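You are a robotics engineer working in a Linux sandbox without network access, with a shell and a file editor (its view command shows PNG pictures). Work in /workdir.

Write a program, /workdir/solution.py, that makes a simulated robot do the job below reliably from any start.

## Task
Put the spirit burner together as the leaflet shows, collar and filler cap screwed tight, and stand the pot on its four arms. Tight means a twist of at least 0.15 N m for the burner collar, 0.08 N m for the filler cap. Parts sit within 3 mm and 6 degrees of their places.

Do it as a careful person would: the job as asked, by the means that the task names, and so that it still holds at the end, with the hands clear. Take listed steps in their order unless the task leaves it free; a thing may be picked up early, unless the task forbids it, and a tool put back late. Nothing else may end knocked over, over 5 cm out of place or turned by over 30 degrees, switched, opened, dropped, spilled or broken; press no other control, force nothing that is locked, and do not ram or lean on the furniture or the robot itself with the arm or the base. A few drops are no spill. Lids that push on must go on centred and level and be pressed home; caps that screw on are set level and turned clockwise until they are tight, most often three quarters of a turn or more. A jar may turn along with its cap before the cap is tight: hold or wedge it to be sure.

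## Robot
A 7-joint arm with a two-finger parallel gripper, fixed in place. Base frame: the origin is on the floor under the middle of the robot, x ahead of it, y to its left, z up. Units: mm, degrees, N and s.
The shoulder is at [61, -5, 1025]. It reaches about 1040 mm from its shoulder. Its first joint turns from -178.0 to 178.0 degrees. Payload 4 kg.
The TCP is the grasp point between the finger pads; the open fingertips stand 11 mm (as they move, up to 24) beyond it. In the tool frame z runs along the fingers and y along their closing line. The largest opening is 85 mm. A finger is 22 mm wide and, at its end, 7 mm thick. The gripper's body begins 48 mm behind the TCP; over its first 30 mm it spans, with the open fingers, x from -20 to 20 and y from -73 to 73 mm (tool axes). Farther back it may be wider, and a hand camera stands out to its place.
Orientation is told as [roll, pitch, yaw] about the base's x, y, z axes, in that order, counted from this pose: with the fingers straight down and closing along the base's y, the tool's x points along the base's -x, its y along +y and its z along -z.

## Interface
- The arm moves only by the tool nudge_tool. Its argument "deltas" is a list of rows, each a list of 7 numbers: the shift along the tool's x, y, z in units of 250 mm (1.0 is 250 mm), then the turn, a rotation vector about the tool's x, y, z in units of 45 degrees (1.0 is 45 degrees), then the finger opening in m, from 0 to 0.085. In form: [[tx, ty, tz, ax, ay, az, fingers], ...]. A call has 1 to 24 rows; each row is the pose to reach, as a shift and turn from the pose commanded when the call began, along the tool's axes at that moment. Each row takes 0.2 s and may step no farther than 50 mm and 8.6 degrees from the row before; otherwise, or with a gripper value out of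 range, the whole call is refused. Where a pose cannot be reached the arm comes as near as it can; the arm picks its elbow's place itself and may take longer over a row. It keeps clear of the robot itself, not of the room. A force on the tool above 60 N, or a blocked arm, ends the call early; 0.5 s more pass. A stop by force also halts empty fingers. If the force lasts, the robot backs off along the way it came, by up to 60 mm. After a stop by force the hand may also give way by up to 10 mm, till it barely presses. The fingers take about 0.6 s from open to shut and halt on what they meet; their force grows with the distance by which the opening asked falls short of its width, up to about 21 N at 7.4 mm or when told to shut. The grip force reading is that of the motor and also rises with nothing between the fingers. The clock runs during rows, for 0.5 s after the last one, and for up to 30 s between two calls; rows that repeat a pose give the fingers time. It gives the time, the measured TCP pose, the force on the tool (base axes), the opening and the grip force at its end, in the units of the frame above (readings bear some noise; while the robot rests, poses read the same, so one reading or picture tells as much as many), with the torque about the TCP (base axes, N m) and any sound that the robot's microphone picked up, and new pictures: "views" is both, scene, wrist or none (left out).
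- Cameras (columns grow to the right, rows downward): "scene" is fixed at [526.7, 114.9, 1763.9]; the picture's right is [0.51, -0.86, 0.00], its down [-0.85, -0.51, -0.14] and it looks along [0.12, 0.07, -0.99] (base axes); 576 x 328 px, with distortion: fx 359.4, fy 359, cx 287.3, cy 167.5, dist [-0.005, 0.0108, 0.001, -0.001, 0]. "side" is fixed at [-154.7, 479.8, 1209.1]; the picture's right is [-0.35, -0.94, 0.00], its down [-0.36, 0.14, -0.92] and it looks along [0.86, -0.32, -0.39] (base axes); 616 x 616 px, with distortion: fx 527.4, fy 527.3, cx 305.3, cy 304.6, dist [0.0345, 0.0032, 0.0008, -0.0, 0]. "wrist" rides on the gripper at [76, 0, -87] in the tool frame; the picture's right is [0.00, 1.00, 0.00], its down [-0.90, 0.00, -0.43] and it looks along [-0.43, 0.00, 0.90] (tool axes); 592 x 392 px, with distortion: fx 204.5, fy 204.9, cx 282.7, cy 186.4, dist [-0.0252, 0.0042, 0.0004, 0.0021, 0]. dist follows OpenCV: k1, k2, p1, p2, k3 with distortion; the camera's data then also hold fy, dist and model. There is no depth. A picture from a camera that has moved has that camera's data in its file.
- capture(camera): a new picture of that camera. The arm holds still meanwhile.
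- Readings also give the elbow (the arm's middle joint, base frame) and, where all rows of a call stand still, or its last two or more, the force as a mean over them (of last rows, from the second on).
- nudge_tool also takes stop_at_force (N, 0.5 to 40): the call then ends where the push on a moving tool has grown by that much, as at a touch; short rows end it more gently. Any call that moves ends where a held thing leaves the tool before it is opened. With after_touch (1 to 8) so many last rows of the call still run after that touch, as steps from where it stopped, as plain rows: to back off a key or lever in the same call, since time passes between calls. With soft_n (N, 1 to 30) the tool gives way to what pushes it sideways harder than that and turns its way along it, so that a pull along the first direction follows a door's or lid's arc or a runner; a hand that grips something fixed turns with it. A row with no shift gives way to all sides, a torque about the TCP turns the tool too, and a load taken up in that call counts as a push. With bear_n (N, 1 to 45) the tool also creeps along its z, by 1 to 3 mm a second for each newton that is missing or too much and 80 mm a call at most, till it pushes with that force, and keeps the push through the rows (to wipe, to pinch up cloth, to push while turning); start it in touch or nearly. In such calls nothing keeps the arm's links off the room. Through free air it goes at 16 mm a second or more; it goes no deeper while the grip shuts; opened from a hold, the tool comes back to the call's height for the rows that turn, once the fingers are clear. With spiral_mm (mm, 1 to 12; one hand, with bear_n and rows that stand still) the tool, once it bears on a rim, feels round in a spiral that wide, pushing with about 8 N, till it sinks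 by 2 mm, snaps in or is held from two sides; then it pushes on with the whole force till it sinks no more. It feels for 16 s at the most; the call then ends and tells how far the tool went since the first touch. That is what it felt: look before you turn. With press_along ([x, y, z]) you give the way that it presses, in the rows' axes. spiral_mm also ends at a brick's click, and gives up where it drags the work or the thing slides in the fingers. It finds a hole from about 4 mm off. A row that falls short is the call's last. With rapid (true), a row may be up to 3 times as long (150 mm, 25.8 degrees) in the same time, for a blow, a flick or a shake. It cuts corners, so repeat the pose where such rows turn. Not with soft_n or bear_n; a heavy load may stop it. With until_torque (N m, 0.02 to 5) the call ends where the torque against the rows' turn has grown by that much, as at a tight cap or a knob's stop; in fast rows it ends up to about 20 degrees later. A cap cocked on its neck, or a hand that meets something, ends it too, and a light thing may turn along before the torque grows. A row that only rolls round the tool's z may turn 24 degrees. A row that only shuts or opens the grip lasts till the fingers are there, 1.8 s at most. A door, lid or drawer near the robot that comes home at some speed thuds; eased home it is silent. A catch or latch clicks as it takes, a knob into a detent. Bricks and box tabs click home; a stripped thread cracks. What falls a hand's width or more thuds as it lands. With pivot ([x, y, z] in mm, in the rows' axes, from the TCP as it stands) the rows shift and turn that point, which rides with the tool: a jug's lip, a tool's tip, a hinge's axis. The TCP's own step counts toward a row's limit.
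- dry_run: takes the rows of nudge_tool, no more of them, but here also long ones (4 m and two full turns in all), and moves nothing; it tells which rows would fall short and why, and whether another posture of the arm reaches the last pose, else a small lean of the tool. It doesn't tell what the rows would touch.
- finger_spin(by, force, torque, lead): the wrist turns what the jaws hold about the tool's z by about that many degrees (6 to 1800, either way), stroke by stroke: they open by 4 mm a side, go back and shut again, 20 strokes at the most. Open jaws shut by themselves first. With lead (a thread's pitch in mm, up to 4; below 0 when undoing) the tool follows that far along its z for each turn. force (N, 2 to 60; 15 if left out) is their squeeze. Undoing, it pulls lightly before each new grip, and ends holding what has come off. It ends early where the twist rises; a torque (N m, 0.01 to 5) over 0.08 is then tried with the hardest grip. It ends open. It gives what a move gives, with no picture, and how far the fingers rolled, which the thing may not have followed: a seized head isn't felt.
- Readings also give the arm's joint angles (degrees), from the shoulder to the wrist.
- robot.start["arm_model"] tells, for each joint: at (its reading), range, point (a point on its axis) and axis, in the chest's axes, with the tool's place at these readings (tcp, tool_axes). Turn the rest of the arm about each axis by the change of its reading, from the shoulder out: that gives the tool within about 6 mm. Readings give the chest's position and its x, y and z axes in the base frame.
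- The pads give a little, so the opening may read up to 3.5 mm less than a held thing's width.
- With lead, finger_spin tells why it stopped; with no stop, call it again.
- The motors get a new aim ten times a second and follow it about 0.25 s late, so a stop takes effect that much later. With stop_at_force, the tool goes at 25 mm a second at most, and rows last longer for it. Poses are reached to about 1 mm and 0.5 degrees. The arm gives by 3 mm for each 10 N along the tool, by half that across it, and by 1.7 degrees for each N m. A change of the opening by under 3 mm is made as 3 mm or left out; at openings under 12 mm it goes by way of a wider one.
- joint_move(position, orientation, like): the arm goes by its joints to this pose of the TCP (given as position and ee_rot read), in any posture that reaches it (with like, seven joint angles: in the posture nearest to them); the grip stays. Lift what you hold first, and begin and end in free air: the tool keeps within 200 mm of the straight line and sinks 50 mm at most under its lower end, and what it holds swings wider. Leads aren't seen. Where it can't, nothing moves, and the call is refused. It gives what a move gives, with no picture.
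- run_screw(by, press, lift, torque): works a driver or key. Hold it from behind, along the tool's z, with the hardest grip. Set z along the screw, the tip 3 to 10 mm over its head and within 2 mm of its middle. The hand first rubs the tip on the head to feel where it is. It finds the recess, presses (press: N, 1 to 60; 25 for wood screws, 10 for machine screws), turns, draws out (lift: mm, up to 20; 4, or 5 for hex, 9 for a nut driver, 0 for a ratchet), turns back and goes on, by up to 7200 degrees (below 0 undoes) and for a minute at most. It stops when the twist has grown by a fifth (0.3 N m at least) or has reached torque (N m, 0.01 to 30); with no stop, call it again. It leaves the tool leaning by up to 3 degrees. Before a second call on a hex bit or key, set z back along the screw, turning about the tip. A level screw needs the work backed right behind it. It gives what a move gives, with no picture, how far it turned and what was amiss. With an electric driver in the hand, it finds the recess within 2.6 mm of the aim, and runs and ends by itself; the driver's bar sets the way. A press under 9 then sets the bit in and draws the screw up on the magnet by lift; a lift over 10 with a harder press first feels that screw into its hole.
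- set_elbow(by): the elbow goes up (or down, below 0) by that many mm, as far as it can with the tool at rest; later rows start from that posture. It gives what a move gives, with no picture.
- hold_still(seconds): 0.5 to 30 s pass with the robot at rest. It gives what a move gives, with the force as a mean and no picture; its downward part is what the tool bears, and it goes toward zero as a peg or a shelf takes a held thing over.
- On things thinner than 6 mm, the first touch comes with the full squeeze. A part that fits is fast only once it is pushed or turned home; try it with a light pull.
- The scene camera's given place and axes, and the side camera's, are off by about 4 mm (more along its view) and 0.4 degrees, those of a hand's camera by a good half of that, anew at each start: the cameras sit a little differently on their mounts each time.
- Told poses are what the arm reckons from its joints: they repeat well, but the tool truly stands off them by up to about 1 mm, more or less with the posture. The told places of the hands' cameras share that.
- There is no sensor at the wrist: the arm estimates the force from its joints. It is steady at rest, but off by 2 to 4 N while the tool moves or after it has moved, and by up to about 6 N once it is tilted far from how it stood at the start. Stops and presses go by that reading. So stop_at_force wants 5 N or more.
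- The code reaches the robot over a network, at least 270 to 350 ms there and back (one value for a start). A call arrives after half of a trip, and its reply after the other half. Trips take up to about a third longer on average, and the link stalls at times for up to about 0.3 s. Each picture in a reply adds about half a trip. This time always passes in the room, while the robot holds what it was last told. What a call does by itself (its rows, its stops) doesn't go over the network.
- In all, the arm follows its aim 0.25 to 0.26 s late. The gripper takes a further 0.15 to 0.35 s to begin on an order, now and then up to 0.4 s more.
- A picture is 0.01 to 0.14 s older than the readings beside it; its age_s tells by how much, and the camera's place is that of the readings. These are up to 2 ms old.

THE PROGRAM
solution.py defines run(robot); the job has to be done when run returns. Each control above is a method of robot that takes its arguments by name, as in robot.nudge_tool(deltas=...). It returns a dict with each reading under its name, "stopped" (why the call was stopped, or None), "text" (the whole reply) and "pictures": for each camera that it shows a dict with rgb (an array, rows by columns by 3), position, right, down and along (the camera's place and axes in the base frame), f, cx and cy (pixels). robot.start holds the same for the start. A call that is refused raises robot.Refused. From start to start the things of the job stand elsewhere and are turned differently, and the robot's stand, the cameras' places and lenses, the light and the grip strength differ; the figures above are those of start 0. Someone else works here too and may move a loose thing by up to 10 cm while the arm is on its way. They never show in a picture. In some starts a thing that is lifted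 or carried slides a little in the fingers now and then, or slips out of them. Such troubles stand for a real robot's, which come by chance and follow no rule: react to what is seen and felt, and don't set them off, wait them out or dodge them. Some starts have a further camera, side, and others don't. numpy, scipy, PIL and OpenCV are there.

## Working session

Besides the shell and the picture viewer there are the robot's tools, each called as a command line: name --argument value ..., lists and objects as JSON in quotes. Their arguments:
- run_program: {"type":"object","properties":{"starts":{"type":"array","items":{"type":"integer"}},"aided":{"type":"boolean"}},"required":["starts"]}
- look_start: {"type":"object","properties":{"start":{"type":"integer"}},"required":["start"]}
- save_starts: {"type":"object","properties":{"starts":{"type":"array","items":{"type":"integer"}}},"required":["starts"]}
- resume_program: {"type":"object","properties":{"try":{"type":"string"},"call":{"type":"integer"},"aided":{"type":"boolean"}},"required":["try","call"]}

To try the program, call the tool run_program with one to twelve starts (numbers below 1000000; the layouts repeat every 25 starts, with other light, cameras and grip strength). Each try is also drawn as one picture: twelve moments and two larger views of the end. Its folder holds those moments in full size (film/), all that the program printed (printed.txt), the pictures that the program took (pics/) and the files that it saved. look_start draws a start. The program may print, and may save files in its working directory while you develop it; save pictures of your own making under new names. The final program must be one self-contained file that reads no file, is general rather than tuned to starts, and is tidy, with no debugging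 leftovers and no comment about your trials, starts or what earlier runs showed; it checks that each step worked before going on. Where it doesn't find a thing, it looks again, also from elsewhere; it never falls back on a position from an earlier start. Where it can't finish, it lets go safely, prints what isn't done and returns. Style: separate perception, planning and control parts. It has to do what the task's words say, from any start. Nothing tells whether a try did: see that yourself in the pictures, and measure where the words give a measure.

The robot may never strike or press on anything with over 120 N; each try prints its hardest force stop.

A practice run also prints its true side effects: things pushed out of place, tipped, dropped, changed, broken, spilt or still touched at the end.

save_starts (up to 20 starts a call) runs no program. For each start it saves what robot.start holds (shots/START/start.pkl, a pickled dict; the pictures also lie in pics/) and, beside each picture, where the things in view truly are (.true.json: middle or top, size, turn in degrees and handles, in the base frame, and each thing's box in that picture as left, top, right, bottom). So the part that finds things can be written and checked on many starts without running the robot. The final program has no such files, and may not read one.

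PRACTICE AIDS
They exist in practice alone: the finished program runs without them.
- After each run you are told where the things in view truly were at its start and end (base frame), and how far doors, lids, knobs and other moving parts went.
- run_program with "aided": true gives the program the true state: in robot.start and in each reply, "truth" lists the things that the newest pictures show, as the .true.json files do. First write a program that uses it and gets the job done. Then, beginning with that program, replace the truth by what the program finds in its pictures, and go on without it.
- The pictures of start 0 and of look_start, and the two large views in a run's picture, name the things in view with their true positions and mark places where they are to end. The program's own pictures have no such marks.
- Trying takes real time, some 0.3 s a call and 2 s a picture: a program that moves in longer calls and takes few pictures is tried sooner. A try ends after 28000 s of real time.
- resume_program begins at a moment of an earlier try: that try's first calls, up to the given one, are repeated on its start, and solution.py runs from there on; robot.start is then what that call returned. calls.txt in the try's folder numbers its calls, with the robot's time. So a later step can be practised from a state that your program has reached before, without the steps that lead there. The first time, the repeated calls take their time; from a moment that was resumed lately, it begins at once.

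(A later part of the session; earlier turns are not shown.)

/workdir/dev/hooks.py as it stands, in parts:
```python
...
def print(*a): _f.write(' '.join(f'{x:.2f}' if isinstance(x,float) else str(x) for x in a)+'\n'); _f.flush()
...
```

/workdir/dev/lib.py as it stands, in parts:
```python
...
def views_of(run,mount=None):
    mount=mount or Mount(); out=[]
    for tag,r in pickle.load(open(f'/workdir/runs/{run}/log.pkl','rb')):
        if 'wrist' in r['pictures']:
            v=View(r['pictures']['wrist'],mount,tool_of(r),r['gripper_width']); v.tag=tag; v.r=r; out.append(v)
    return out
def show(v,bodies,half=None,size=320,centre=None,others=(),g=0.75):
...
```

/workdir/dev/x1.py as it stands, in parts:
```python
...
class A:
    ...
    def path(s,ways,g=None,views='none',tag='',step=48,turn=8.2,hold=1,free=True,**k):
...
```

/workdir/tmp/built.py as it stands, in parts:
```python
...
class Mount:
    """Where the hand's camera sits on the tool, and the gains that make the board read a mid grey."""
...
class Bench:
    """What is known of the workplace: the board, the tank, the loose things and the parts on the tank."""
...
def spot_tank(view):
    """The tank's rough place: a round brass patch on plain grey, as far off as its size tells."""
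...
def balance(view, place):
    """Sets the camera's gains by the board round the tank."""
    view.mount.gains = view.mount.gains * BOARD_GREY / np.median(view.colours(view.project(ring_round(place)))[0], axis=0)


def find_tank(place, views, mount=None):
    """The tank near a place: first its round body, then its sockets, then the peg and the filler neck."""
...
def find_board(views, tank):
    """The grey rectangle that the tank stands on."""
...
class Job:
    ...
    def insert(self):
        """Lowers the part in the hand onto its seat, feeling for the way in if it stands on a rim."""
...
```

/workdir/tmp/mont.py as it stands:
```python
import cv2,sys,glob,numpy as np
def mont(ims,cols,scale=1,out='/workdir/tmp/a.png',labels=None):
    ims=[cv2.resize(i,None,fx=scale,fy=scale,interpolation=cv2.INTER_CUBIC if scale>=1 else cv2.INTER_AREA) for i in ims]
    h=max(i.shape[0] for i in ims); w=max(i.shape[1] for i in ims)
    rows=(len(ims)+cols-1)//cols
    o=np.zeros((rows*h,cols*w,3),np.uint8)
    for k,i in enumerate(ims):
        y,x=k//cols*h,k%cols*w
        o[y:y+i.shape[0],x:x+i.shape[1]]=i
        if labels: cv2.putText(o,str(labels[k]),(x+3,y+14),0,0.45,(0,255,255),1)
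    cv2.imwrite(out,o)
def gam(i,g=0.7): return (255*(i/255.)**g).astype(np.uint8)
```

```bash
cd /workdir && for s in 1 3 4 5 8 10; do echo "== $s"; grep -v '^  #' runs/016_start$s/log.txt | cut -c1-420; done
```

```text
== 1
tank [493.01 287.51 736.22] 44.11 0.75 [ 79.57  -2.66 -87.61]
   tank moved [ 0.43 -1.7   0.  ] 0.07 0.61
   stock: rack err [-1.7 -2.1 -0.3] tilt 0/0 | 1 err [ 0.2 -1.4 -1.8] tilt 1/2 | 2 err [ 0.7 -0.5 -0.9] tilt 0/2 | 3 err [-0.6 -1.2 -0.6] tilt 1/2 | 4 err [-0.2 -1.3 -1.1] tilt 1/2 | block err [ 0.5  0.2 -0.8] tilt 0/0 | tube err [1.  0.1 0.2] tilt 1/0 | pot err [ 2.7 -1.1 -0. ] tilt 0/0 | guard err [ 0.2  0.  -0.8] tilt 0/0 | snuffer err [ 0.1 -0.2 -0.8] tilt 0/0 | collar err [ 0.1  0.6 -0.8] tilt 0/0 | crown err [ 
   FOUND wick tube err [ 0.7 -0.   0.6] tilt 3/0 1.00 0.61
   grip True [ 0.   0.  59.5] 180.00 26 heading 104.84 lean [-1.89 -1.71  0.  ]
   FOUND fibre seal err [-0.1  1.5 -0.4] tilt 49/49 0.64 0.77
   grip False [ 7.73  0.   22.1 ] 120.00 35 heading -45.35 lean [ 7.73  7.64 -0.  ]
   FOUND burner collar err [-1.3  2.5 -0.8] tilt 0/0 0.82 0.55
   grip True [ 0.    0.   30.13] 180.00 45.50 heading 43.61 lean [ 0.  0. -0.]
   FOUND flame crown err [ 1.5  0.8 -0.3] tilt 0/0 0.73 0.56
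   grip True [ 0.85  0.   26.36] 172.50 41 heading -109.59 lean [ 7.07 -2.51  0.  ]
   FOUND filler cap err [ 0.7 -0.9 -1. ] tilt 0/0 0.88 0.66
   grip True [ 0.   0.  31.8] 180.00 35 heading 76.90 lean [-0.  0.  0.]
   FOUND wind guard err [ 0.9  2.1 -0.8] tilt 0/0 0.74 0.49
   grip True [ 0.    0.   42.99] 180.00 72 heading 93.70 lean [-0.  0.  0.]
   FOUND copper snuffer err [ 1.2  0.1 -0.8] tilt 0/0 0.74 0.61
   grip True [-3.44  0.   31.11] 157.50 35 heading 8.71 lean [  3.41 -22.24   0.  ]
   FOUND pot arm 1 err [ 0.5 -1.  -0.5] tilt 2/2 1.00 0.68
   grip True [ 0.  0. 78.] 180.00 18 heading -135.52 lean [-1.64  0.48  0.  ]
   FOUND pot err [-46.1  53.   -0. ] tilt 0/0 !!! 0.20 0.47
   tank moved [-1.14 -0.18  0.  ] 0.03 0.50
   stock: rack err [ 0.2 -1.8 -0.3] tilt 0/0 | 1 err [-0.8 -1.5 -1.3] tilt 1/2 | 2 err [-1.  -2.3 -1.6] tilt 1/2 | 3 err [-1.  -1.9 -1.6] tilt 2/2 | 4 err [-0.9 -2.  -1.2] tilt 1/2 | block err [-0.3 -0.  -0.8] tilt 0/0 | tube err [-0.5  0.1 -0.1] tilt 1/0 | guard err [-0.5  1.1 -0.8] tilt 0/0 | snuffer err [-0.3  0.8 -0.8] tilt 0/0 | collar err [-0.7  0.9 -0.8] tilt 0/0 | crown err [-0.3  1.9 -0.3] tilt 0/0 | cap err
   tank moved [-0.64  0.33  0.  ] 0.16 0.62
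   stock: rack err [ 1.4  0.4 -0.3] tilt 0/0 | 1 err [ 1.2  0.7 -1.1] tilt 0/2 | 2 err [ 1.1  0.8 -1.6] tilt 1/2 | 3 err [ 0.5  0.7 -0.9] tilt 1/2 | 4 err [ 0.3  0.8 -0.7] tilt 2/2 | block err [ 0.3  2.2 -0.8] tilt 0/0 | tube err [0.6 2.5 0.1] tilt 2/0 | guard err [-0.8  2.4 -0.8] tilt 0/0 | snuffer err [-1.   1.9 -0.8] tilt 0/0 | collar err [-0.1  2.9 -0.8] tilt 0/0 | crown err [-0.1  2.6 -0.3] tilt 0/0 | cap err [ 
   tank moved [-0.93  0.07  0.  ] 0.09 0.60
   stock: rack err [ 0.5 -0.4 -0.3] tilt 0/0 | 1 err [-0.4  0.8 -1.3] tilt 3/2 | 2 err [-0.8  0.8 -1.2] tilt 2/2 | 3 err [-1.3  0.4 -1.1] tilt 1/2 | 4 err [-1.7  0.4 -0.6] tilt 2/2 | block err [-0.9  1.9 -0.8] tilt 0/0 | tube err [-0.5  2.4 -0.2] tilt 1/0 | guard err [-1.   1.5 -0.8] tilt 0/0 | snuffer err [-0.9  1.1 -0.8] tilt 0/0 | collar err [-2.4  1.5 -0.8] tilt 0/0 | crown err [-0.2  1.8 -0.3] tilt 0/0 | cap err
   tank moved [-1.29  0.06  0.  ] -0.12 0.52
   stock: rack err [ 0.2 -1.6 -0.3] tilt 0/0 | 1 err [-1.2 -1.7 -1.4] tilt 1/2 | 2 err [-1.5 -2.8 -1.7] tilt 1/2 | 3 err [-1.1 -1.8 -1.5] tilt 2/2 | 4 err [-1.2 -1.8 -1.3] tilt 2/2 | block err [-0.  -0.4 -0.8] tilt 0/0 | tube err [-0.4 -0.2 -0.1] tilt 1/0 | guard err [-0.1  1.3 -0.8] tilt 0/0 | snuffer err [-0.3  1.1 -0.8] tilt 0/0 | collar err [-0.7  0.8 -0.8] tilt 0/0 | crown err [-0.4  2.7 -0.3] tilt 0/0 | cap err
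   FAILED the pot was not found
real 568
== 3
tank [560.87 349.87 736.28] -49.76 0.82 [ 77.74   1.09 -90.41]
   tank moved [ 1.18 -0.4   0.  ] -0.08 0.64
   stock: rack err [ 2.1  0.4 -0.2] tilt 0/0 | 1 err [ 1.2  0.4 -0.7] tilt 2/2 | 2 err [ 1.1  1.  -0.9] tilt 1/2 | 3 err [ 1.4  1.1 -0.5] tilt 1/2 | 4 err [ 1.6  1.2 -0.3] tilt 1/2 | block err [-0.1  0.1 -0.7] tilt 0/0 | tube err [ 0.5  0.1 -0.5] tilt 1/0 | pot err [2.3 1.7 0.1] tilt 0/0 | guard err [-0.3  0.2 -0.7] tilt 0/0 | snuffer err [ 0.2  0.8 -0.7] tilt 0/0 | collar err [-0.6  0.7  1.4] tilt 30/29 | crown err 
   FOUND wick tube err [-1.3 -0.   0.1] tilt 1/0 1.00 0.60
   grip True [ 0.   0.  59.5] 180.00 26 heading 134.78 lean [ 0.45  1.42 -0.  ]
   FOUND fibre seal err [ 0.4 -2.2  1.5] tilt 61/59 0.69 0.80
   grip False [10.93  0.   21.62] 105.00 35 heading 45.18 lean [-10.13  10.06   0.  ]
   FOUND burner collar err [-1.8  0.9 -1.2] tilt 28/29 0.82 0.63
   grip False [ 6.36  0.   27.5 ] 135.00 45.50 heading -32.57 lean [ 3.5  18.69 -0.  ]
   FOUND flame crown err [ 0.1  2.1 -0.2] tilt 0/0 0.71 0.51
   grip True [ 0.    0.   26.42] 180.00 41 heading 41.57 lean [ 0.  0. -0.]
   FOUND filler cap err [ 2.5 -0.3 -0.9] tilt 0/0 0.89 0.61
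   grip True [ 0.   0.  31.8] 180.00 35 heading -58.83 lean [-0. -0.  0.]
   FOUND wind guard err [ 0.3 31.1 -0.7] tilt 0/0 !!! 0.39 0.06
   tank moved [-0.1  -0.39  0.  ] -0.07 0.64
   stock: rack err [ 1.2 -1.8 -0.2] tilt 0/0 | 1 err [ 1.1 -1.4 -1.7] tilt 1/2 | 2 err [ 1.2  0.9 -1.2] tilt 3/2 | 3 err [-0.4 -1.8 -1.4] tilt 3/2 | 4 err [-0.4 -2.1 -2. ] tilt 2/2 | block err [ 0.1 -1.5 -0.7] tilt 0/0 | tube err [-0. -1.  0.] tilt 1/0 | pot err [0.9 0.  0.1] tilt 0/0 | guard err [-1.6  0.9 -0.7] tilt 0/0 | snuffer err [ 0.2 -0.5 -0.7] tilt 0/0 | collar err [-1.2  0.   0.9] tilt 29/29 | crown err [ 1
   FOUND wind guard err [-0.8  2.4 -0.7] tilt 0/0 0.66 0.53
   grip True [ 0.    0.   42.99] 180.00 72 heading 78.20 lean [-0.  0.  0.]
   FOUND copper snuffer err [ 1.7  0.4 -0.7] tilt 0/0 0.77 0.67
   grip True [ 0.   0.  31.8] 180.00 35 heading -41.97 lean [-0. -0.  0.]
   FOUND pot arm 1 err [ 2.  -1.6 -1.3] tilt 3/2 1.00 0.49
   grip True [ 0.  0. 78.] 180.00 18 heading 44.37 lean [-0.85 -2.77  0.  ]
   FOUND pot err [2.5 0.9 0.1] tilt 0/0 0.31 0.59
   grip True [ 0.    0.   49.57] 180.00 69 heading 47.97 lean [-0.  0.  0.]
real 356
== 4
tank [523.37 270.1  736.86] 47.20 0.78 [ 76.05  -0.12 -92.08]
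   tank moved [ 0.35 -0.92  0.  ] 0.15 0.64
   stock: rack err [-0.  -1.6  0.4] tilt 0/0 | 1 err [ 0.2 -1.5 -1. ] tilt 0/2 | 2 err [ 0.5 -1.8 -1.2] tilt 2/2 | 3 err [ 0.5 -1.8 -0.5] tilt 1/2 | 4 err [ 0.4 -0.9 -0.4] tilt 2/2 | block err [ 0.2 -1.  -0.1] tilt 0/0 | tube err [ 0.2 -1.8  0.7] tilt 1/0 | pot err [2.1 0.5 0.6] tilt 0/0 | guard err [ 1.8  0.8 -0.1] tilt 0/0 | snuffer err [ 0.4 -0.4 -0.1] tilt 0/0 | collar err [0.9 0.2 2.6] tilt 89/90 | crown err [1.
   FOUND wick tube err [ 1.  -1.2  0.8] tilt 3/0 1.00 0.63
   grip True [ 0.   0.  59.5] 180.00 26 heading 132.62 lean [-1.24 -2.48  0.  ]
   FOUND fibre seal err [-1.7  0.9 -0.1] tilt 0/0 0.81 0.64
   grip True [ 0.   0.  24.6] 180.00 35 heading 40.71 lean [-0. -0.  0.]
   FOUND burner collar err [-0.4  2.2  1.1] tilt 89/90 0.83 0.63
   grip False [ 8.31  0.   17.69] 67.50 45.50 heading -46.51 lean [27.12  4.48 -0.  ]
   FOUND flame crown err [1.  1.8 0.4] tilt 0/0 0.70 0.62
   grip True [ 0.    0.   26.42] 180.00 41 heading -35.74 lean [ 0. -0.  0.]
   FOUND filler cap err [ 2.1  0.5 -0.3] tilt 0/0 0.88 0.57
   grip True [ 0.   0.  31.8] 180.00 35 heading -115.12 lean [-0. -0.  0.]
   FOUND wind guard err [ 0.9  1.8 -0.1] tilt 0/0 0.72 0.50
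   grip True [ 0.    0.   42.99] 180.00 72 heading 84.50 lean [-0.  0.  0.]
   FOUND copper snuffer err [ 1.6  0.6 -0.1] tilt 0/0 0.73 0.64
   grip True [-3.44  0.   31.11] 157.50 35 heading 7.89 lean [  3.09 -22.29   0.  ]
   FOUND pot arm 1 err [ 0.1 -1.9 -0.5] tilt 2/2 1.00 0.62
   grip True [ 0.  0. 78.] 180.00 18 heading -135.15 lean [-1.74  0.72  0.  ]
   FOUND pot err [2.1 0.7 0.6] tilt 0/0 0.32 0.59
   grip True [ 0.    0.   49.57] 180.00 69 heading 59.92 lean [ 0.  0. -0.]
real 261
== 5
tank [577.28 235.97 736.63] -45.13 0.81 [ 76.98   0.81 -92.44]
   tank moved [0.63 0.01 0.  ] 0.19 0.64
   stock: rack err [ 1.4 -1.3  0.1] tilt 0/0 | 1 err [ 2.4 -0.1 -1. ] tilt 2/2 | 2 err [ 2.1 -0.4 -0.6] tilt 1/2 | 3 err [ 1.8 -1.4 -0.5] tilt 1/2 | 4 err [ 1.9 -1.9 -0.6] tilt 1/2 | block err [ 0.7 -1.8 -0.4] tilt 0/0 | tube err [ 1.7 -1.1  0.3] tilt 3/0 | pot err [0.2 0.2 0.4] tilt 0/0 | guard err [ 1.5 -1.1 -0.4] tilt 0/0 | snuffer err [ 2.3 -1.8 -0.4] tilt 0/0 | collar err [ 2.4 -1.   2.4] tilt 31/30 | crown err 
   FOUND wick tube err [ 1.3 -1.1  0.4] tilt 3/0 1.00 0.57
   grip True [ 0.   0.  59.5] 180.00 26 heading 89.23 lean [ 0.31 -3.36  0.  ]
   FOUND fibre seal err [ 0.7 -0.8 -0.4] tilt 0/0 0.72 0.75
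   grip True [ 0.   0.  24.6] 180.00 35 heading -37.74 lean [-0.  0.  0.]
   FOUND burner collar err [1.1 0.9 2. ] tilt 30/30 0.86 0.63
   grip False [ 6.36  0.   27.5 ] 135.00 45.50 heading -45.26 lean [10.46 10.36 -0.  ]
   FOUND flame crown err [1.7 0.5 0.1] tilt 0/0 0.73 0.53
   grip True [ 0.    0.   26.42] 180.00 41 heading 92.32 lean [-0.  0.  0.]
   FOUND filler cap err [ 3.4  0.7 -0.6] tilt 180/180 0.83 0.64
   grip False [ 6.93  0.   15.07] 45.00 35 heading 40.49 lean [ 29.22 -34.22   0.  ]
   FOUND wind guard err [ 2.   0.1 -0.4] tilt 0/0 0.66 0.55
   grip True [ 0.    0.   42.99] 180.00 72 heading 73.95 lean [-0. -0.  0.]
   FOUND copper snuffer err [ 2.7 -1.5 -0.4] tilt 0/0 0.72 0.58
   grip True [-10.5    0.    29.09] 150.00 35 heading 51.53 lean [ 23.49 -18.66   0.  ]
   FOUND pot arm 1 err [ 0.5 -2.3  0.9] tilt 2/2 1.00 0.73
   grip True [ 0.  0. 78.] 180.00 18 heading -135.25 lean [-1.54  1.36  0.  ]
   FOUND pot err [0.2 0.6 0.4] tilt 0/0 0.26 0.59
   grip True [-12.42   0.    47.93] 165.00 69 heading -1.45 lean [ -0.38 -15.     0.  ]
real 262
== 8
tank [541.07 342.82 736.49] -44.86 0.76 [ 78.68   0.18 -89.3 ]
   tank moved [ 1.09 -1.19  0.  ] -0.21 0.56
   stock: rack err [ 1.8  1.1 -0. ] tilt 0/0 | 1 err [ 1.5  0.5 -1.2] tilt 2/2 | 2 err [ 1.3  1.2 -0.3] tilt 1/2 | 3 err [ 1.2  1.2 -0.1] tilt 1/2 | 4 err [ 1.4  1.2 -0.1] tilt 1/2 | block err [ 0.7  0.6 -0.5] tilt 0/0 | tube err [ 1.  -0.1 -0.4] tilt 2/0 | pot err [ 2.7 -0.2  0.3] tilt 0/0 | guard err [ 1.  -0.4 -0.5] tilt 0/0 | snuffer err [ 1.1 -0.1  1.5] tilt 88/84 | collar err [ 0.3  2.1 -0.5] tilt 0/0 | crown e
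   FOUND wick tube err [-1.3  0.3  0. ] tilt 2/0 1.00 0.59
   grip True [ 0.   0.  59.5] 180.00 26 heading 134.41 lean [-1.16  1.35  0.  ]
   FOUND fibre seal err [-0.1 -0.6 -0.5] tilt 0/0 0.76 0.62
   grip True [ 0.   0.  24.6] 180.00 35 heading 18.89 lean [-0.  0.  0.]
   FOUND burner collar err [-1.2 -0.6 -0.5] tilt 0/0 0.82 0.50
   grip True [ 0.    0.   30.13] 180.00 45.50 heading -11.43 lean [-0. -0.  0.]
   FOUND flame crown err [ 0.8 -0.3 -0. ] tilt 0/0 0.71 0.51
   grip True [ 0.    0.   26.42] 180.00 41 heading -8.01 lean [-0. -0.  0.]
   FOUND filler cap err [ 1.8 -0.1 -0.7] tilt 0/0 0.90 0.61
   grip True [ 0.   0.  31.8] 180.00 35 heading -26.08 lean [ 0.  0. -0.]
   FOUND wind guard err [ 1.8  1.1 -0.5] tilt 0/0 0.76 0.55
   grip True [ 0.    0.   42.99] 180.00 72 heading -3.63 lean [-0.  0.  0.]
   FOUND copper snuffer err [1.2 0.5 0.8] tilt 85/84 0.80 0.58
   grip False [-14.31   0.    16.36] 67.50 35 heading 44.59 lean [ 19.31 -19.59   0.  ]
   FOUND pot arm 1 err [-0.6 -2.3 -0.3] tilt 2/2 1.00 0.73
   grip True [ 0.  0. 78.] 180.00 18 heading -135.12 lean [-2.   1.2  0. ]
   FOUND pot err [-46.1  52.9   0.3] tilt 0/0 !!! 0.17 0.47
   tank moved [-0.06 -0.29  0.  ] -0.09 0.60
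   stock: rack err [ 0.9 -1.4 -0. ] tilt 0/0 | 1 err [ 1.4 -1.1 -1.5] tilt 1/2 | 2 err [ 0.3  0.2 -0.8] tilt 2/2 | 3 err [-0.2 -1.3 -0.9] tilt 2/2 | 4 err [-0.5 -1.4 -1.2] tilt 2/2 | block err [-0.3 -1.2 -0.5] tilt 0/0 | tube err [-0.5 -0.4  0.4] tilt 1/0 | guard err [-0.6  0.7 -0.5] tilt 0/0 | snuffer err [1.1 0.6 0.3] tilt 85/84 | collar err [-0.9  0.3 -0.5] tilt 0/0 | crown err [-0.  -0.9 -0. ] tilt 0/0 | cap err 
   tank moved [-0.01  0.39  0.  ] 0.01 0.63
   stock: rack err [ 1.3  0.7 -0. ] tilt 0/0 | 1 err [ 0.4  0.2 -1.3] tilt 1/2 | 2 err [ 0.3  1.4 -1.1] tilt 1/2 | 3 err [ 0.1  1.1 -0.6] tilt 1/2 | 4 err [-0.1  0.9 -0.7] tilt 2/2 | block err [-1.2 -0.3 -0.5] tilt 0/0 | tube err [-0.6 -0.3  0. ] tilt 2/0 | guard err [ 0.   0.9 -0.5] tilt 0/0 | snuffer err [-0.2  1.7  4.8] tilt 91/84 | collar err [-1.   0.6 -0.5] tilt 0/0 | crown err [ 0.3  0.3 -0. ] tilt 0/0 | cap e
   tank moved [ 0.03 -0.05  0.  ] -0.17 0.63
   stock: rack err [ 2.1  0.7 -0. ] tilt 0/0 | 1 err [ 1.2  0.5 -0.8] tilt 2/2 | 2 err [ 1.   1.1 -0.5] tilt 1/2 | 3 err [0.9 1.2 0. ] tilt 1/2 | 4 err [ 1.1  1.1 -0.1] tilt 1/2 | block err [-0.2  0.5 -0.5] tilt 0/0 | tube err [ 0.1  0.4 -0.3] tilt 1/0 | guard err [-0.3  0.5 -0.5] tilt 0/0 | snuffer err [0.8 0.7 1. ] tilt 87/84 | collar err [-0.7  0.5 -0.5] tilt 0/0 | crown err [ 0.2  0.7 -0. ] tilt 0/0 | cap err [ 0
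   tank moved [-0.12 -0.47  0.  ] -0.16 0.60
   stock: rack err [ 0.7 -1.4 -0. ] tilt 0/0 | 1 err [ 0.6 -1.5 -1.5] tilt 1/2 | 2 err [ 0.9  1.1 -1.1] tilt 3/2 | 3 err [-0.4 -1.3 -0.9] tilt 2/2 | 4 err [-0.3 -1.4 -0.8] tilt 1/2 | block err [-0.3 -1.  -0.5] tilt 0/0 | tube err [-0.9 -0.9  0.2] tilt 1/0 | guard err [-0.6  0.5 -0.5] tilt 0/0 | snuffer err [ 1.4  0.4 -0.4] tilt 84/84 | collar err [-1.   0.2 -0.5] tilt 0/0 | crown err [-0.2 -1.3 -0. ] tilt 0/0 | cap e
   FAILED the pot was not found
real 575
== 10
tank [612.48 202.06 737.58] -44.94 0.77 [ 77.07  -0.67 -88.36]
   tank moved [1.26 0.53 0.  ] 0.20 0.65
   stock: rack err [2.5 0.6 1.1] tilt 0/0 | 1 err [ 3.6  1.3 -0.4] tilt 1/2 | 2 err [ 2.8  0.8 -0.4] tilt 0/2 | 3 err [ 1.6 -0.2 -0.1] tilt 1/2 | 4 err [ 1.6 -0.7  0.3] tilt 1/2 | block err [ 1.  -1.2  0.6] tilt 0/0 | tube err [ 1.1 -1.6  0.8] tilt 1/0 | pot err [ 0.6 -2.3  1.4] tilt 0/0 | guard err [0.9 0.1 0.6] tilt 0/0 | snuffer err [1.3 0.8 0.6] tilt 0/0 | collar err [ 1.5 -0.9  0.6] tilt 0/0 | crown err [2.3 0.1
   FOUND wick tube err [ 0.5 -0.3  0.7] tilt 2/0 1.00 0.54
   grip True [ 0.   0.  59.5] 180.00 26 heading 89.94 lean [-0.33 -1.58  0.  ]
   FOUND fibre seal err [0.6 3.1 0.1] tilt 56/55 0.66 0.73
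   grip False [ 7.85  0.   21.87] 112.50 35 heading -44.28 lean [ 7.72  7.91 -0.  ]
   FOUND burner collar err [ 2.5 -0.1  0.6] tilt 0/0 0.83 0.59
   grip True [ 0.    0.   30.13] 180.00 45.50 heading -74.02 lean [ 0. -0.  0.]
   FOUND flame crown err [1.4 0.6 1.1] tilt 0/0 0.71 0.59
   grip True [ 0.    0.   26.42] 180.00 41 heading 28.43 lean [ 0.  0. -0.]
   FOUND filler cap err [2.6 1.6 0.4] tilt 0/0 0.85 0.66
   grip False [-4.9   0.   30.49] 150.00 35 heading 42.16 lean [ 20.14 -22.24   0.  ]
   FOUND wind guard err [1.8 2.6 0.6] tilt 0/0 0.74 0.49
   grip True [ 0.    0.   42.99] 180.00 72 heading 82.97 lean [-0. -0.  0.]
   FOUND copper snuffer err [1.6 2.  0.6] tilt 0/0 0.68 0.69
   grip True [-7.5   0.   30.59] 150.00 35 heading 50.40 lean [ 23.12 -19.12   0.  ]
   FOUND pot arm 1 err [ 1.1 -1.   1.4] tilt 2/2 1.00 0.73
   grip True [ 0.  0. 78.] 180.00 18 heading -135.12 lean [-1.22  1.42  0.  ]
   FOUND pot err [41.9 58.9  1.4] tilt 0/0 !!! 0.19 0.47
   tank moved [ 0.15 -0.28  0.  ] -0.07 0.62
   stock: rack err [ 1.6 -0.   1.1] tilt 0/0 | 1 err [ 2.5 -0.3 -0.4] tilt 0/2 | 2 err [2.  0.1 0.2] tilt 2/2 | 3 err [ 0.4 -0.7  0.5] tilt 1/2 | 4 err [ 0.3 -0.8  0.2] tilt 1/2 | block err [0.9 0.7 0.6] tilt 0/0 | tube err [0.4 0.6 1.2] tilt 1/0 | guard err [0.4 1.8 0.6] tilt 0/0 | snuffer err [1.9 1.3 0.6] tilt 0/0 | collar err [ 1.1 -0.1  0.6] tilt 0/0 | crown err [ 1.5 -0.3  1.1] tilt 0/0 | cap err [2.4 1.4 0.4] 
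   tank moved [ 0.07 -0.14  0.  ] 0.14 0.70
   stock: rack err [2.2 0.6 1.1] tilt 0/0 | 1 err [ 2.5  1.1 -0.1] tilt 1/2 | 2 err [ 2.2  1.5 -0.2] tilt 1/2 | 3 err [ 1.5 -0.2  0.2] tilt 1/2 | 4 err [ 1.7 -0.5  0.6] tilt 1/2 | block err [1.8 1.1 0.6] tilt 0/0 | tube err [2.5 1.2 0.7] tilt 1/0 | guard err [1.4 1.9 0.6] tilt 0/0 | snuffer err [1.3 1.3 0.6] tilt 0/0 | collar err [1.6 0.3 0.6] tilt 0/0 | crown err [1.7 0.1 1.1] tilt 0/0 | cap err [2.4 1.2 0.4] tilt 0
   tank moved [1.18 0.6  0.  ] 0.16 0.66
   stock: rack err [2.3 0.3 1.1] tilt 0/0 | 1 err [ 3.1  1.1 -0.4] tilt 1/2 | 2 err [ 2.4  0.8 -0.4] tilt 0/2 | 3 err [ 1.2 -0.7 -0.2] tilt 2/2 | 4 err [ 1.3 -0.7  0.4] tilt 1/2 | block err [ 1.4 -0.6  0.6] tilt 0/0 | tube err [ 1.8 -0.6  1.2] tilt 1/0 | pot err [-0.1 -2.6  1.4] tilt 0/0 | guard err [1.1 0.4 0.6] tilt 0/0 | snuffer err [1.2 1.1 0.6] tilt 0/0 | collar err [ 1.7 -0.5  0.6] tilt 0/0 | crown err [2.2 0.1
   FOUND pot err [32.9 -9.   1.4] tilt 0/0 !!! 0.19 0.44
   tank moved [ 0.13 -0.12  0.  ] -0.05 0.61
   stock: rack err [1.8 0.1 1.1] tilt 0/0 | 1 err [ 0.7 -1.2 -0.4] tilt 0/2 | 2 err [ 1.3 -0.7  0.3] tilt 1/2 | 3 err [ 0.3 -0.7  0.4] tilt 2/2 | 4 err [ 0.3 -0.6 -0.6] tilt 3/2 | block err [1.  0.8 0.6] tilt 0/0 | tube err [0.6 0.8 1.3] tilt 1/0 | guard err [-0.   2.1  0.6] tilt 0/0 | snuffer err [1.5 1.7 0.6] tilt 0/0 | collar err [1.3 0.  0.6] tilt 0/0 | crown err [ 1.6 -0.   1.1] tilt 0/0 | cap err [2.4 1.6 0.4] 
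   FAILED the pot was not found
real 551
```

```bash
cd /workdir && for s in 13 17 19 22 23 24; do echo "== $s"; grep -v '^  #' runs/016_start$s/log.txt | grep -v 'tank moved' | cut -c1-400 | sed 's/tilt //g; s/  */ /g'; done
```

```text
== 13
tank [611.82 271.76 736.28] -44.98 0.77 [ 77.15 -0.1 -85.15]
 stock: rack err [ 1.4 -2.1 -0.2] 0/0 | 1 err [ 0.8 -1.4 -1.7] 1/2 | 2 err [ 0.9 -0.5 -1.7] 1/2 | 3 err [-0.3 -2.4 -1.6] 1/2 | 4 err [ 0.9 -0.9 -1.9] 0/2 | block err [ 1.2 -1.8 -0.7] 0/0 | tube err [ 1.5 -2.9 -0.1] 2/0 | pot err [ 0.9 -2.8 0.1] 0/0 | guard err [ 1.4 -0.5 -0.7] 0/0 | snuffer err [ 0.2 -2.2 4.2] 90/100 | collar err [ 1.2 -1.5 3.
 FOUND wick tube err [ 1.8 -2.1 0.2] 4/0 1.00 0.48
 grip False [ 0. 0. 59.5] 180.00 26 heading 89.59 lean [-1.05 -4.35 0. ]
 FOUND fibre seal err [-1.3 0.7 -0.7] 0/0 0.67 0.53
 grip True [ 6.52 0. 26.03] 165.00 35 heading -49.68 lean [11.44 9.71 -0. ]
 FOUND burner collar err [-1.1 0.7 0.9] 89/90 0.89 0.60
 grip False [ 8.31 0. 17.69] 67.50 45.50 heading -39.02 lean [15.08 18.6 -0. ]
 FOUND flame crown err [-0.7 1.2 -0.2] 0/0 0.64 0.51
 grip True [ 0. 0. 26.42] 180.00 41 heading 74.43 lean [ 0. 0. -0.]
 FOUND filler cap err [ 1.2 0.9 -0.9] 0/0 0.88 0.62
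 grip True [ 0. 0. 31.8] 180.00 35 heading -22.05 lean [-0. -0. 0.]
 FOUND wind guard err [ 1.7 0.4 -0.7] 0/0 0.65 0.45
 grip True [-3.13 0. 42.78] 172.50 72 heading 68.12 lean [ 6.96 -2.8 0. ]
 FOUND copper snuffer err [2.1 0.3 0.1] 100/100 0.68 0.55
 grip False [-6.36 0. 14.94] 45.00 35 heading 47.55 lean [ 26.18 -23.95 0. ]
 FOUND pot arm 1 err [ 2.1 -2.2 -1.8] 2/2 1.00 0.44
 grip True [ 0. 0. 78.] 180.00 18 heading -135.18 lean [-0.96 1.99 0. ]
 FOUND pot err [35.1 64.1 -0.6] 1/0 !!! 0.24 0.46
 stock: rack err [ 1. -1.9 -0.2] 0/0 | 1 err [ 1.6 -1.3 -1.9] 2/2 | 2 err [ 2. 0.1 -1.3] 3/2 | 3 err [-0.6 -2.5 -1.3] 3/2 | 4 err [-0.4 -2.2 -2.1] 2/2 | block err [ 0.1 -0.9 -0.7] 0/0 | tube err [ 0. -0.9 0.3] 0/0 | pot err [46.2 48.2 -1.8] 2/0 !!! | guard err [-0.1 1.1 -0.7] 0/0 | snuffer err [1.4 0.4 1.4] 98/100 | collar err [-0.9 0.1 0
 FOUND pot err [ 0.5 -2.2 0.1] 0/0 0.22 0.51
 stock: rack err [ 1. -0.7 -0.2] 0/0 | 1 err [ 1.5 0.2 -1.4] 2/2 | 2 err [ 1.1 -1.4 -1.4] 2/2 | 3 err [ 0.6 -1.5 -1.2] 2/2 | 4 err [ 0.7 -0.4 -0.6] 1/2 | block err [ 1.3 -0.7 -0.7] 0/0 | tube err [ 0.7 -0.8 -0.2] 1/0 | guard err [ 1.8 0.7 -0.7] 0/0 | snuffer err [1.7 0.3 0. ] 99/100 | collar err [ 1.9 -1.3 3.4] 89/90 | crown err [ 1.7 -1.1 -0
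 stock: rack err [ 1.7 -1.9 -0.2] 0/0 | 1 err [ 1.4 -0.9 -1.7] 1/2 | 2 err [ 1.2 -0.6 -1.7] 0/2 | 3 err [ 0.2 -2.2 -1.6] 1/2 | 4 err [ 1.1 -0.9 -2. ] 0/2 | block err [ 1.6 -1.5 -0.7] 0/0 | tube err [ 1.7 -2.5 -0.1] 2/0 | guard err [ 2. -0.5 -0.7] 0/0 | snuffer err [ 0.3 -2.1 4.5] 91/100 | collar err [ 1.6 -1.1 3. ] 88/90 | crown err [ 1.2 -2.2
 stock: rack err [ 1.2 -2. -0.2] 0/0 | 1 err [ 1.3 -1. -1.8] 2/2 | 2 err [ 1.8 -0.1 -1.4] 3/2 | 3 err [-0.7 -2.8 -1.2] 3/2 | 4 err [-0.4 -2.3 -1.9] 2/2 | block err [ 0.3 -0.8 -0.7] 0/0 | tube err [-0.1 -0.9 0.5] 0/0 | guard err [-0.2 1.1 -0.7] 0/0 | snuffer err [1.3 0.5 1.3] 99/100 | collar err [-0.6 0.3 0.6] 88/90 | crown err [ 0.6 -0.9 -0
 FAILED the pot was not found
real 566
== 17
tank [610.81 272.54 736.26] -44.55 0.77 [ 79.59 2.79 -84.98]
 stock: rack err [ 0.6 -0.3 -0.2] 0/0 | 1 err [ 0.3 0.9 -1.7] 1/2 | 2 err [-0.5 -0.2 -1.8] 3/2 | 3 err [-1.6 -1.6 -2. ] 2/2 | 4 err [-0.9 -0.7 -1.1] 0/2 | block err [-0.3 -2.5 3.5] 3/0 | tube err [-0.5 -3.7 3.6] 1/0 | pot err [ 0.4 -0.2 0. ] 0/0 | guard err [-0.9 -0.4 -0.7] 0/0 | snuffer err [-1.2 0. -0.4] 94/100 | collar err [-0.4 -1.4 -0.
 FOUND wick tube err [ 1.3 -2. 3.7] 2/0 1.00 0.43
 grip True [ 0. 0. 59.5] 180.00 26 heading 86.66 lean [ 0.18 -1.65 0. ]
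 FOUND fibre seal err [-0.3 -1.2 -0.2] 54/57 0.71 0.63
 grip False [10.85 0. 21.87] 112.50 35 heading 44.45 lean [-9.18 9.36 0. ]
 FOUND burner collar err [-2. -0.9 -0.7] 0/0 0.85 0.61
 grip True [ 0. 0. 30.13] 180.00 45.50 heading 87.80 lean [ 0. 0. -0.]
 FOUND flame crown err [ 1. 1.5 -0.2] 0/0 0.72 0.43
 grip True [ 0.85 0. 26.36] 172.50 41 heading -112.17 lean [ 6.95 -2.83 0. ]
 FOUND filler cap err [ 1.2 -0.9 -0.9] 0/0 0.86 0.41
 grip True [ 0. 0. 31.8] 180.00 35 heading -35.91 lean [-0. -0. 0.]
 FOUND wind guard err [-0.8 1.3 -0.7] 0/0 0.74 0.50
 grip True [ 0. 0. 42.99] 180.00 72 heading 69.18 lean [-0. -0. 0.]
 FOUND copper snuffer err [-0.4 0.4 0.1] 98/100 0.72 0.56
 grip False [-7.14 0. 15.82] 52.50 35 heading 44.78 lean [ 20.94 -21.1 0. ]
 FOUND pot arm 1 err [ 1.4 -0.6 -1.1] 3/2 1.00 0.38
 stock: rack err [-0.3 -0.8 -0.2] 0/0 | 1 err [ 2.1 1.1 -1.5] 2/2 | 2 err [-1.6 -2. -1.3] 1/2 | 3 err [-1.8 -1.5 -1.5] 2/2 | 4 err [-1.5 -1. -1.9] 2/2 | block err [-0.4 -1.3 -0.7] 0/0 | tube err [ 0.6 -1.3 -0.3] 2/0 | pot err [1.2 0.4 0. ] 0/0 | guard err [-2.9 0.2 -0.7] 0/0 | snuffer err [-1.8 0.9 0.4] 100/100 | collar err [-2.2 -1. -0.7]
 FOUND pot arm 1 err [-0.3 -0.6 -0.6] 2/2 1.00 0.57
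 grip True [ 0. 0. 78.] 180.00 18 heading -134.66 lean [-1.9 0.77 0. ]
 FOUND pot err [ 1.4 -0.3 0. ] 0/0 0.32 0.50
 grip True [-6.27 0. 49.16] 172.50 69 heading -1.33 lean [-0.17 -7.5 0. ]
real 369
== 19
tank [628.01 280.17 736.34] 41.09 0.74 [ 76.04 -1.36 -86.03]
 stock: rack err [ 1.3 -0.7 -0.2] 0/0 | 1 err [ 2.1 2. -1.8] 1/2 | 2 err [ 1.3 -0.7 -1.3] 2/2 | 3 err [ 1. -0.5 -0.9] 1/2 | 4 err [ 1.2 -0.7 -0.9] 2/2 | block err [ 0.3 -0.9 -0.7] 0/0 | tube err [ 0.4 -0.9 -0. ] 1/0 | pot err [ 2.2 -1.2 0.1] 0/0 | guard err [ 1.9 -0.1 -0.7] 0/0 | snuffer err [ 1.4 -0.5 -0.7] 0/0 | collar err [ 0.6 -0.3 -0.7] 
 FOUND wick tube err [ 0.3 -0.1 0.1] 2/0 1.00 0.54
 grip True [ 0. 0. 59.5] 180.00 26 heading 88.49 lean [-0.78 -1.4 0. ]
 FOUND fibre seal err [0.7 1.1 1.2] 59/58 0.68 0.75
 grip False [-10.98 0. 21.36] 97.50 35 heading 48.70 lean [26.74 -5.92 0. ]
 FOUND burner collar err [-2. 0.8 -0.7] 0/0 0.85 0.55
 grip True [ 0. 0. 30.13] 180.00 45.50 heading 4.69 lean [-0. 0. 0.]
 FOUND flame crown err [0.9 1. 2. ] 1/0 0.71 0.64
 grip True [-2.49 0. 25.92] 157.50 41 heading 37.97 lean [ 14.64 -17.82 0. ]
 FOUND filler cap err [ 1.1 0.6 -0.9] 0/0 0.89 0.69
 grip True [ 0. 0. 31.8] 180.00 35 heading -68.37 lean [-0. 0. 0.]
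 FOUND wind guard err [-1.3 -0.8 -0.7] 0/0 0.67 0.57
 grip True [ 0. 0. 42.99] 180.00 72 heading -4.46 lean [ 0. 0. -0.]
 FOUND copper snuffer err [ 0. 1.7 -0.7] 0/0 0.81 0.59
 grip True [ 0. 0. 31.8] 180.00 35 heading 80.79 lean [-0. -0. 0.]
 FOUND pot arm 1 err [ 0.5 -1. -0.2] 2/2 1.00 0.62
 grip True [ 8.35 0. 77.45] 172.50 18 heading 45.22 lean [-6.62 6.18 0. ]
 FOUND pot err [ 4. -3.4 -4.6] 3/0 !!! 0.22 0.35
 stock: rack err [ 0.4 -1.5 -0.2] 0/0 | 1 err [-0. -0.5 -1.1] 1/2 | 2 err [ 0.3 -0.1 -1.4] 1/2 | 3 err [ 0.2 -1.4 -1.4] 1/2 | 4 err [ 0.4 -1.9 -1.9] 2/2 | block err [-0.6 0.6 -0.7] 0/0 | tube err [-0.6 0.4 -0.1] 0/0 | guard err [-0.3 0.8 -0.7] 0/0 | snuffer err [ 0.3 0.8 -0.7] 0/0 | collar err [-1.8 0.1 -0.7] 0/0 | crown err [0.5 0.8 1.8] t
 stock: rack err [ 1. 0.1 -0.2] 0/0 | 1 err [ 1.1 2. -1. ] 2/2 | 2 err [ 0.7 2.1 -1.3] 2/2 | 3 err [ 1.1 0.8 -1.2] 1/2 | 4 err [ 2.1 0.5 -0.4] 1/2 | block err [ 1.1 2.1 -0.7] 0/0 | tube err [ 0.6 1.8 -0.4] 1/0 | guard err [ 1.1 1.3 -0.7] 0/0 | snuffer err [ 0.1 0.6 -0.7] 0/0 | collar err [ 0.1 1.4 -0.7] 0/0 | crown err [-0.8 1.2 -0.2
 stock: rack err [ 1. 0.9 -0.2] 0/0 | 1 err [ 2.1 2.2 -1.3] 2/2 | 2 err [ 1.2 0.4 -1.2] 1/2 | 3 err [ 0.9 1.4 -1.2] 1/2 | 4 err [ 1.5 1. -1.1] 1/2 | block err [ 1.1 2.3 -0.7] 0/0 | tube err [1. 1.6 0.1] 1/0 | guard err [ 0.3 1.4 -0.7] 0/0 | snuffer err [ 0.9 0.6 -0.7] 0/0 | collar err [-0.3 2. -0.7] 0/0 | crown err [ 0.3 1. -0.2] t
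 stock: rack err [ 0.3 -1.5 -0.2] 0/0 | 1 err [ 0.1 -0.3 -1.2] 1/2 | 2 err [-0.1 -0.6 -1.4] 1/2 | 3 err [ 0. -1.3 -1.2] 2/2 | 4 err [ 0.2 -1.7 -2. ] 2/2 | block err [-0.5 0.5 -0.7] 0/0 | tube err [-0.7 0.8 0.1] 1/0 | guard err [-0.2 1. -0.7] 0/0 | snuffer err [ 0.1 1.1 -0.7] 0/0 | collar err [-1.8 -0. -0.7] 0/0 | crown err [0.5 1.1 1.9] t
 FAILED the pot was not found
real 534
== 22
tank [605.19 415.44 730.76] 40.92 0.80 [ 76.45 -0.91 -85.1 ]
 stock: rack err [1. 1.1 3.4] 1/0 | 1 err [1.5 1.5 3.1] 1/2 | 2 err [1.7 1.1 2.4] 2/2 | 3 err [1.9 1. 1.5] 2/2 | 4 err [1.8 0.7 0.9] 1/2 | block err [ 2.2 -1.5 1.4] 0/0 | tube err [ 1.9 -1.3 1.2] 1/0 | pot err [-0.7 0.6 2.9] 2/0 | guard err [0.1 1.6 1.6] 2/0 | snuffer err [ 0.6 -0.5 1.9] 102/100 | collar err [-1.1 2.4 2.6] 89/90 | c
 FOUND wick tube err [0.2 0.2 1. ] 1/0 1.00 0.64
 grip True [ 0. 0. 59.5] 180.00 26 heading 135.20 lean [ 0.11 -0.69 0. ]
 FOUND fibre seal err [-0.6 0.7 1.5] 0/0 0.81 0.78
 grip True [ 0. 0. 24.6] 180.00 35 heading 75.70 lean [ 0.37 0.1 -0. ]
 FOUND burner collar err [-1.1 3. -3. ] 90/90 0.88 0.44
 grip False [ 7.79 0. 16.63] 60.00 45.50 heading -50.44 lean [22.82 18.86 -0. ]
 FOUND flame crown err [-0. -0.3 1.7] 1/0 0.79 0.72
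 grip True [ 0. 0. 26.42] 180.00 41 heading 49.47 lean [ 0.27 1.44 -0. ]
 FOUND filler cap err [-0.3 1. 1.3] 2/0 0.87 0.63
 grip True [ 0. 0. 31.8] 180.00 35 heading 125.92 lean [ 1.57 0.6 -0. ]
 FOUND wind guard err [ 0.5 -0.8 -6.2] 0/0 !!! 0.63 0.32
 stock: rack err [-0.4 -0.2 1.5] 1/0 | 1 err [ 1.5 0.3 -0.2] 1/2 | 2 err [0.1 0. 0.2] 2/2 | 3 err [-0.7 -1.2 0.5] 2/2 | 4 err [-0.9 -1.4 0.9] 2/2 | block err [-0.1 -0.9 -0.1] 1/0 | tube err [ 0.1 -1.7 0.2] 2/0 | pot err [-0.7 -0.9 3.9] 1/0 | snuffer err [1. 0.2 2.7] 94/100 | collar err [0.2 0.1 0.7] 87/90 | crown err [-0.9 -0.2 2. ] tilt
 stock: rack err [1.2 1. 4. ] 2/0 | 1 err [0.4 1.7 3. ] 0/2 | 2 err [1. 1. 2.8] 3/2 | 3 err [1.2 0.9 2.6] 1/2 | 4 err [0.4 0.6 2.3] 2/2 | block err [ 1.9 -0.2 0.7] 2/0 | tube err [ 1.7 -0.3 0.7] 0/0 | pot err [-0.3 0.6 3. ] 2/0 | guard err [173.1 361.7 6.8] 31/0 !!! | snuffer err [ 0.5 1.1 -2.6] 98/100 | collar err [ 453.5 -232.8 1.1
 FOUND wind guard err [175.8 366. 11.9] 35/0 !!! 0.54 0.27
 stock: rack err [-0.5 -1.7 3.4] 1/0 | 1 err [ 0.5 -0.7 2.6] 2/2 | 2 err [ 0.3 -3.7 2.7] 1/2 | 3 err [-0.5 -1.7 1. ] 1/2 | 4 err [-0.6 -2. 0.9] 2/2 | block err [ 0.6 -2.5 3.6] 1/0 | tube err [ 1. -4.4 3.4] 2/0 | pot err [-2.7 -2.6 2.1] 1/0 | snuffer err [ 1.4 -0.8 3.1] 100/100 | collar err [-0.1 -1.1 2.2] 89/90 | crown err [-0.4 -2.4 
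 stock: rack err [-0.5 -0.4 1.5] 1/0 | 1 err [ 1.1 -0. -0.3] 2/2 | 2 err [-0.1 -0.1 0.2] 2/2 | 3 err [-1. -1.4 0.7] 2/2 | 4 err [-1.3 -1.7 1. ] 2/2 | block err [ 0. -0.8 -0.1] 1/0 | tube err [ 0.3 -1.7 0.1] 3/0 | pot err [-0.3 -1.2 3.4] 1/0 | snuffer err [1.1 0.7 0.3] 100/100 | collar err [-0.6 0.3 0. ] 94/90 | crown err [-0.5 -0.1 1.
 FAILED the wind guard was not found
 FOUND copper snuffer err [ 1.4 1.8 -0.1] 98/100 0.66 0.55
 grip False [-5.48 0. 15.66] 37.50 35 heading 46.23 lean [ 31.94 -30.6 0. ]
 FOUND pot arm 1 err [ 1.4 -0. -0.3] 2/2 1.00 0.66
 grip True [ 8.35 0. 77.45] 172.50 18 heading 45.29 lean [-6.87 6.84 0. ]
 FOUND pot err [54.4 48.4 0.4] 0/0 !!! 0.24 0.49
 stock: rack err [0.9 1.2 5.7] 2/0 | 1 err [0.7 0.6 4.3] 3/2 | 2 err [ 1.3 -0.3 4.6] 3/2 | 3 err [0. 0.1 5. ] 4/2 | 4 err [ 0.3 -0.5 5.9] 2/2 | block err [ 3.1 -1.8 5. ] 2/0 !!! | tube err [ 3.3 -1.8 5. ] 2/0 !!! | pot err [0.2 0.8 3.8] 2/0 | snuffer err [ 1.2 -1.6 1.7] 89/100 | collar err [ 2.3 -1.8 2.8] 89/90 | crown err [0.4 1.1 4.6] ti
 FOUND pot err [63.9 21.6 1.5] 1/0 !!! 0.19 0.48
 stock: rack err [0.5 1.3 2.9] 1/0 | 1 err [1.4 1.4 2.4] 2/2 | 2 err [1.7 1. 1.7] 2/2 | 3 err [1.6 1.1 1.1] 2/2 | 4 err [1.3 0.5 1. ] 2/2 | block err [ 1.7 -1.3 2.1] 2/0 | tube err [ 1.9 -0.6 2.1] 3/0 | pot err [-0.6 0.3 3.1] 1/0 | snuffer err [ 0.9 -0.1 1.3] 102/100 | collar err [0.5 0.1 0. ] 143/90 | crown err [0.4 1.2 1.6] 3/0 | cap
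 FOUND pot err [-3.2 -0.8 3. ] 2/0 0.27 0.38
 stock: rack err [-0.8 -0.5 1.4] 1/0 | 1 err [ 1.3 0.3 -0.1] 1/2 | 2 err [-0.2 -0.1 0.1] 1/2 | 3 err [-1.1 -1.2 0.4] 2/2 | 4 err [-1.3 -1.6 0.8] 2/2 | block err [ 0.1 -1.1 -0.1] 2/0 | tube err [ 0.4 -1.6 0. ] 3/0 | pot err [-1. -1. 3.6] 1/0 | snuffer err [1.1 0.8 0.8] 99/100 | collar err [-0.8 0.4 -0. ] 86/90 | crown err [-1. -0.3 2.1
 FOUND pot err [-2.6 -1.6 1.1] 1/0 0.34 0.48
 grip False [-18.37 0. 45.91] 157.50 69 heading 13.29 lean [ 3.76 -21.41 0. ]
real 1057
== 23
tank [540.73 343.27 737.04] -45.02 0.80 [ 75.75 -0.46 -89.03]
 stock: rack err [1.9 0.6 0.5] 0/0 | 1 err [ 0.5 0.8 -0. ] 2/2 | 2 err [ 0.4 1.7 -0.7] 2/2 | 3 err [0.8 1.3 0.1] 0/2 | 4 err [0.6 1.2 0.5] 1/2 | block err [-0.4 0.1 0. ] 0/0 | tube err [-0.2 0. 0.4] 1/0 | pot err [2.9 0.8 0.8] 0/0 | guard err [0.3 1.8 0. ] 0/0 | snuffer err [1.2 0.6 0. ] 0/0 | collar err [-0.7 0.4 0. ] 0/0 | crown e
 FOUND wick tube err [-1.5 0.7 1.3] 2/0 1.00 0.60
 grip True [ 0. 0. 59.5] 180.00 26 heading 135.23 lean [ 1.6 0.08 -0. ]
 FOUND fibre seal err [-2.1 1. 0. ] 0/0 0.75 0.75
 grip True [ 9.77 0. 25.95] 157.50 35 heading -10.92 lean [ 4.26 22.09 -0. ]
 FOUND burner collar err [0.2 2.1 0. ] 0/0 0.83 0.52
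 grip True [ 0. 0. 30.13] 180.00 45.50 heading -16.23 lean [ 0. 0. -0.]
 FOUND flame crown err [1.5 0.5 0.5] 0/0 0.81 0.57
 grip True [ 0. 0. 26.42] 180.00 41 heading 94.47 lean [-0. -0. 0.]
 FOUND filler cap err [ 2.2 1.3 -0.2] 180/180 0.81 0.57
 grip False [ 6.93 0. 15.07] 45.00 35 heading 32.46 lean [ 24.15 -37.97 0. ]
 FOUND wind guard err [0.3 2.8 0. ] 0/0 0.61 0.61
 grip True [-9.18 0. 41.16] 157.50 72 heading 75.43 lean [21.78 -5.66 0. ]
 FOUND copper snuffer err [0.6 1.6 0. ] 0/0 0.78 0.66
 grip True [-2.33 0. 31.49] 165.00 35 heading 85.88 lean [14.96 -1.08 0. ]
 FOUND pot arm 1 err [-0.8 -1.5 1.5] 2/2 1.00 0.60
 grip True [ 0. 0. 78.] 180.00 18 heading -135.01 lean [-1.19 1.84 0. ]
 FOUND pot err [ 2.6 -0.1 0.8] 0/0 0.27 0.61
 grip True [ 0. 0. 49.57] 180.00 69 heading 13.39 lean [-0. 0. 0.]
real 261
== 24
tank [541.01 272.02 736.69] -44.91 0.79 [ 78.76 1.82 -94.53]
 stock: rack err [-0.3 -2.1 0.2] 0/0 | 1 err [-0.3 -2.3 -1.3] 0/2 | 2 err [-0.1 -2.4 -1.7] 2/2 | 3 err [ 0.3 -2.5 -1.2] 1/2 | 4 err [ 0.3 -1.5 -0.7] 2/2 | block err [ 0.4 -1.2 -0.3] 0/0 | tube err [ 0.4 -2.1 0.5] 2/0 | pot err [-0.1 -0.1 0.5] 0/0 | guard err [ 1.2 -0.9 -0.3] 0/0 | snuffer err [ 1.5 -1.8 -0.3] 0/0 | collar err [ 0.1 -1.3 -0.3] 
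 FOUND wick tube err [ 0.9 -2. 0.6] 4/0 1.00 0.58
 grip True [ 0. 0. 59.5] 180.00 26 heading 132.17 lean [-3.39 -1.65 0. ]
 FOUND fibre seal err [ 0.1 1.3 -0.3] 0/0 0.76 0.59
 grip True [ 0. 0. 24.6] 180.00 35 heading -56.29 lean [ 0. 0. -0.]
 FOUND burner collar err [ 1. -0.3 -0.3] 0/0 0.84 0.54
 grip True [ 0. 0. 30.13] 180.00 45.50 heading 79.19 lean [-0. -0. 0.]
 FOUND flame crown err [1.5 1.6 0.7] 93/89 0.72 0.51
 grip False [ 4.6 0. 24.51] 135.00 41 heading 43.70 lean [ 32.89 -34.42 0. ]
 FOUND filler cap err [ 1.5 -1.3 -0.5] 0/0 0.87 0.54
 grip True [ 0. 0. 31.8] 180.00 35 heading 16.70 lean [-0. 0. 0.]
 FOUND wind guard err [ 0.7 2.1 -0.3] 0/0 0.60 0.57
 grip True [ 3.13 0. 42.78] 172.50 72 heading -22.91 lean [ 2.92 6.91 -0. ]
 FOUND copper snuffer err [-0.2 1. -0.3] 0/0 0.80 0.63
 grip True [ 0. 0. 31.8] 180.00 35 heading 80.68 lean [ 0. -0. 0.]
 FOUND pot arm 1 err [-0.9 -2. -0.9] 3/2 1.00 0.68
 grip True [ 0. 0. 78.] 180.00 18 heading -134.58 lean [-2.3 1.26 0. ]
 FOUND pot err [-0.6 1.6 0.5] 0/0 0.23 0.57
 grip True [ 0. 0. 49.57] 180.00 69 heading 110.15 lean [ 0. -0. 0.]
real 290
```

```bash
cd /workdir && cat > tmp/u1.py <<'E'
import sys; sys.path.insert(0,'/workdir/dev')
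from lib import *
def calib(run):
    m=Mount(); vs=views_of(run,m); cal=[v for v in vs if v.tag=='cal'][-4:]
    place=spot_tank(cal[0]); balance(cal[0],place); tank=find_tank(place,cal,m)
    b=Bench(); b.tank=tank; b.board=find_board(cal,tank)
    return vs,b,m
def truth(vs,name):
    for v in vs:
        for t in v.r['truth'] or []:
            if t['name']==name and 'tilt' in t: return t
if __name__=='__main__':
    ims=[]
    for s in (1,8,10,13):
        vs,b,m=calib(f'016_start{s}')
        t=truth(vs,'one cup pot')
        if s==1: print(t)
        for v in [v for v in vs if v.tag=='locate pot'][:3]:
            ims.append(show(v,[],half=75,centre=np.array(t['centre']),size=330))
    mont(ims,3)
E
python3 tmp/u1.py
```

```text
{'name': 'one cup pot', 'centre': [675.0, 208.0, 778.0], 'size': [133.0, 62.0, 82.0], 'yaw': -37.0, 'tilt': 0, 'foot_top_z': [737.0, 819.0]}
```

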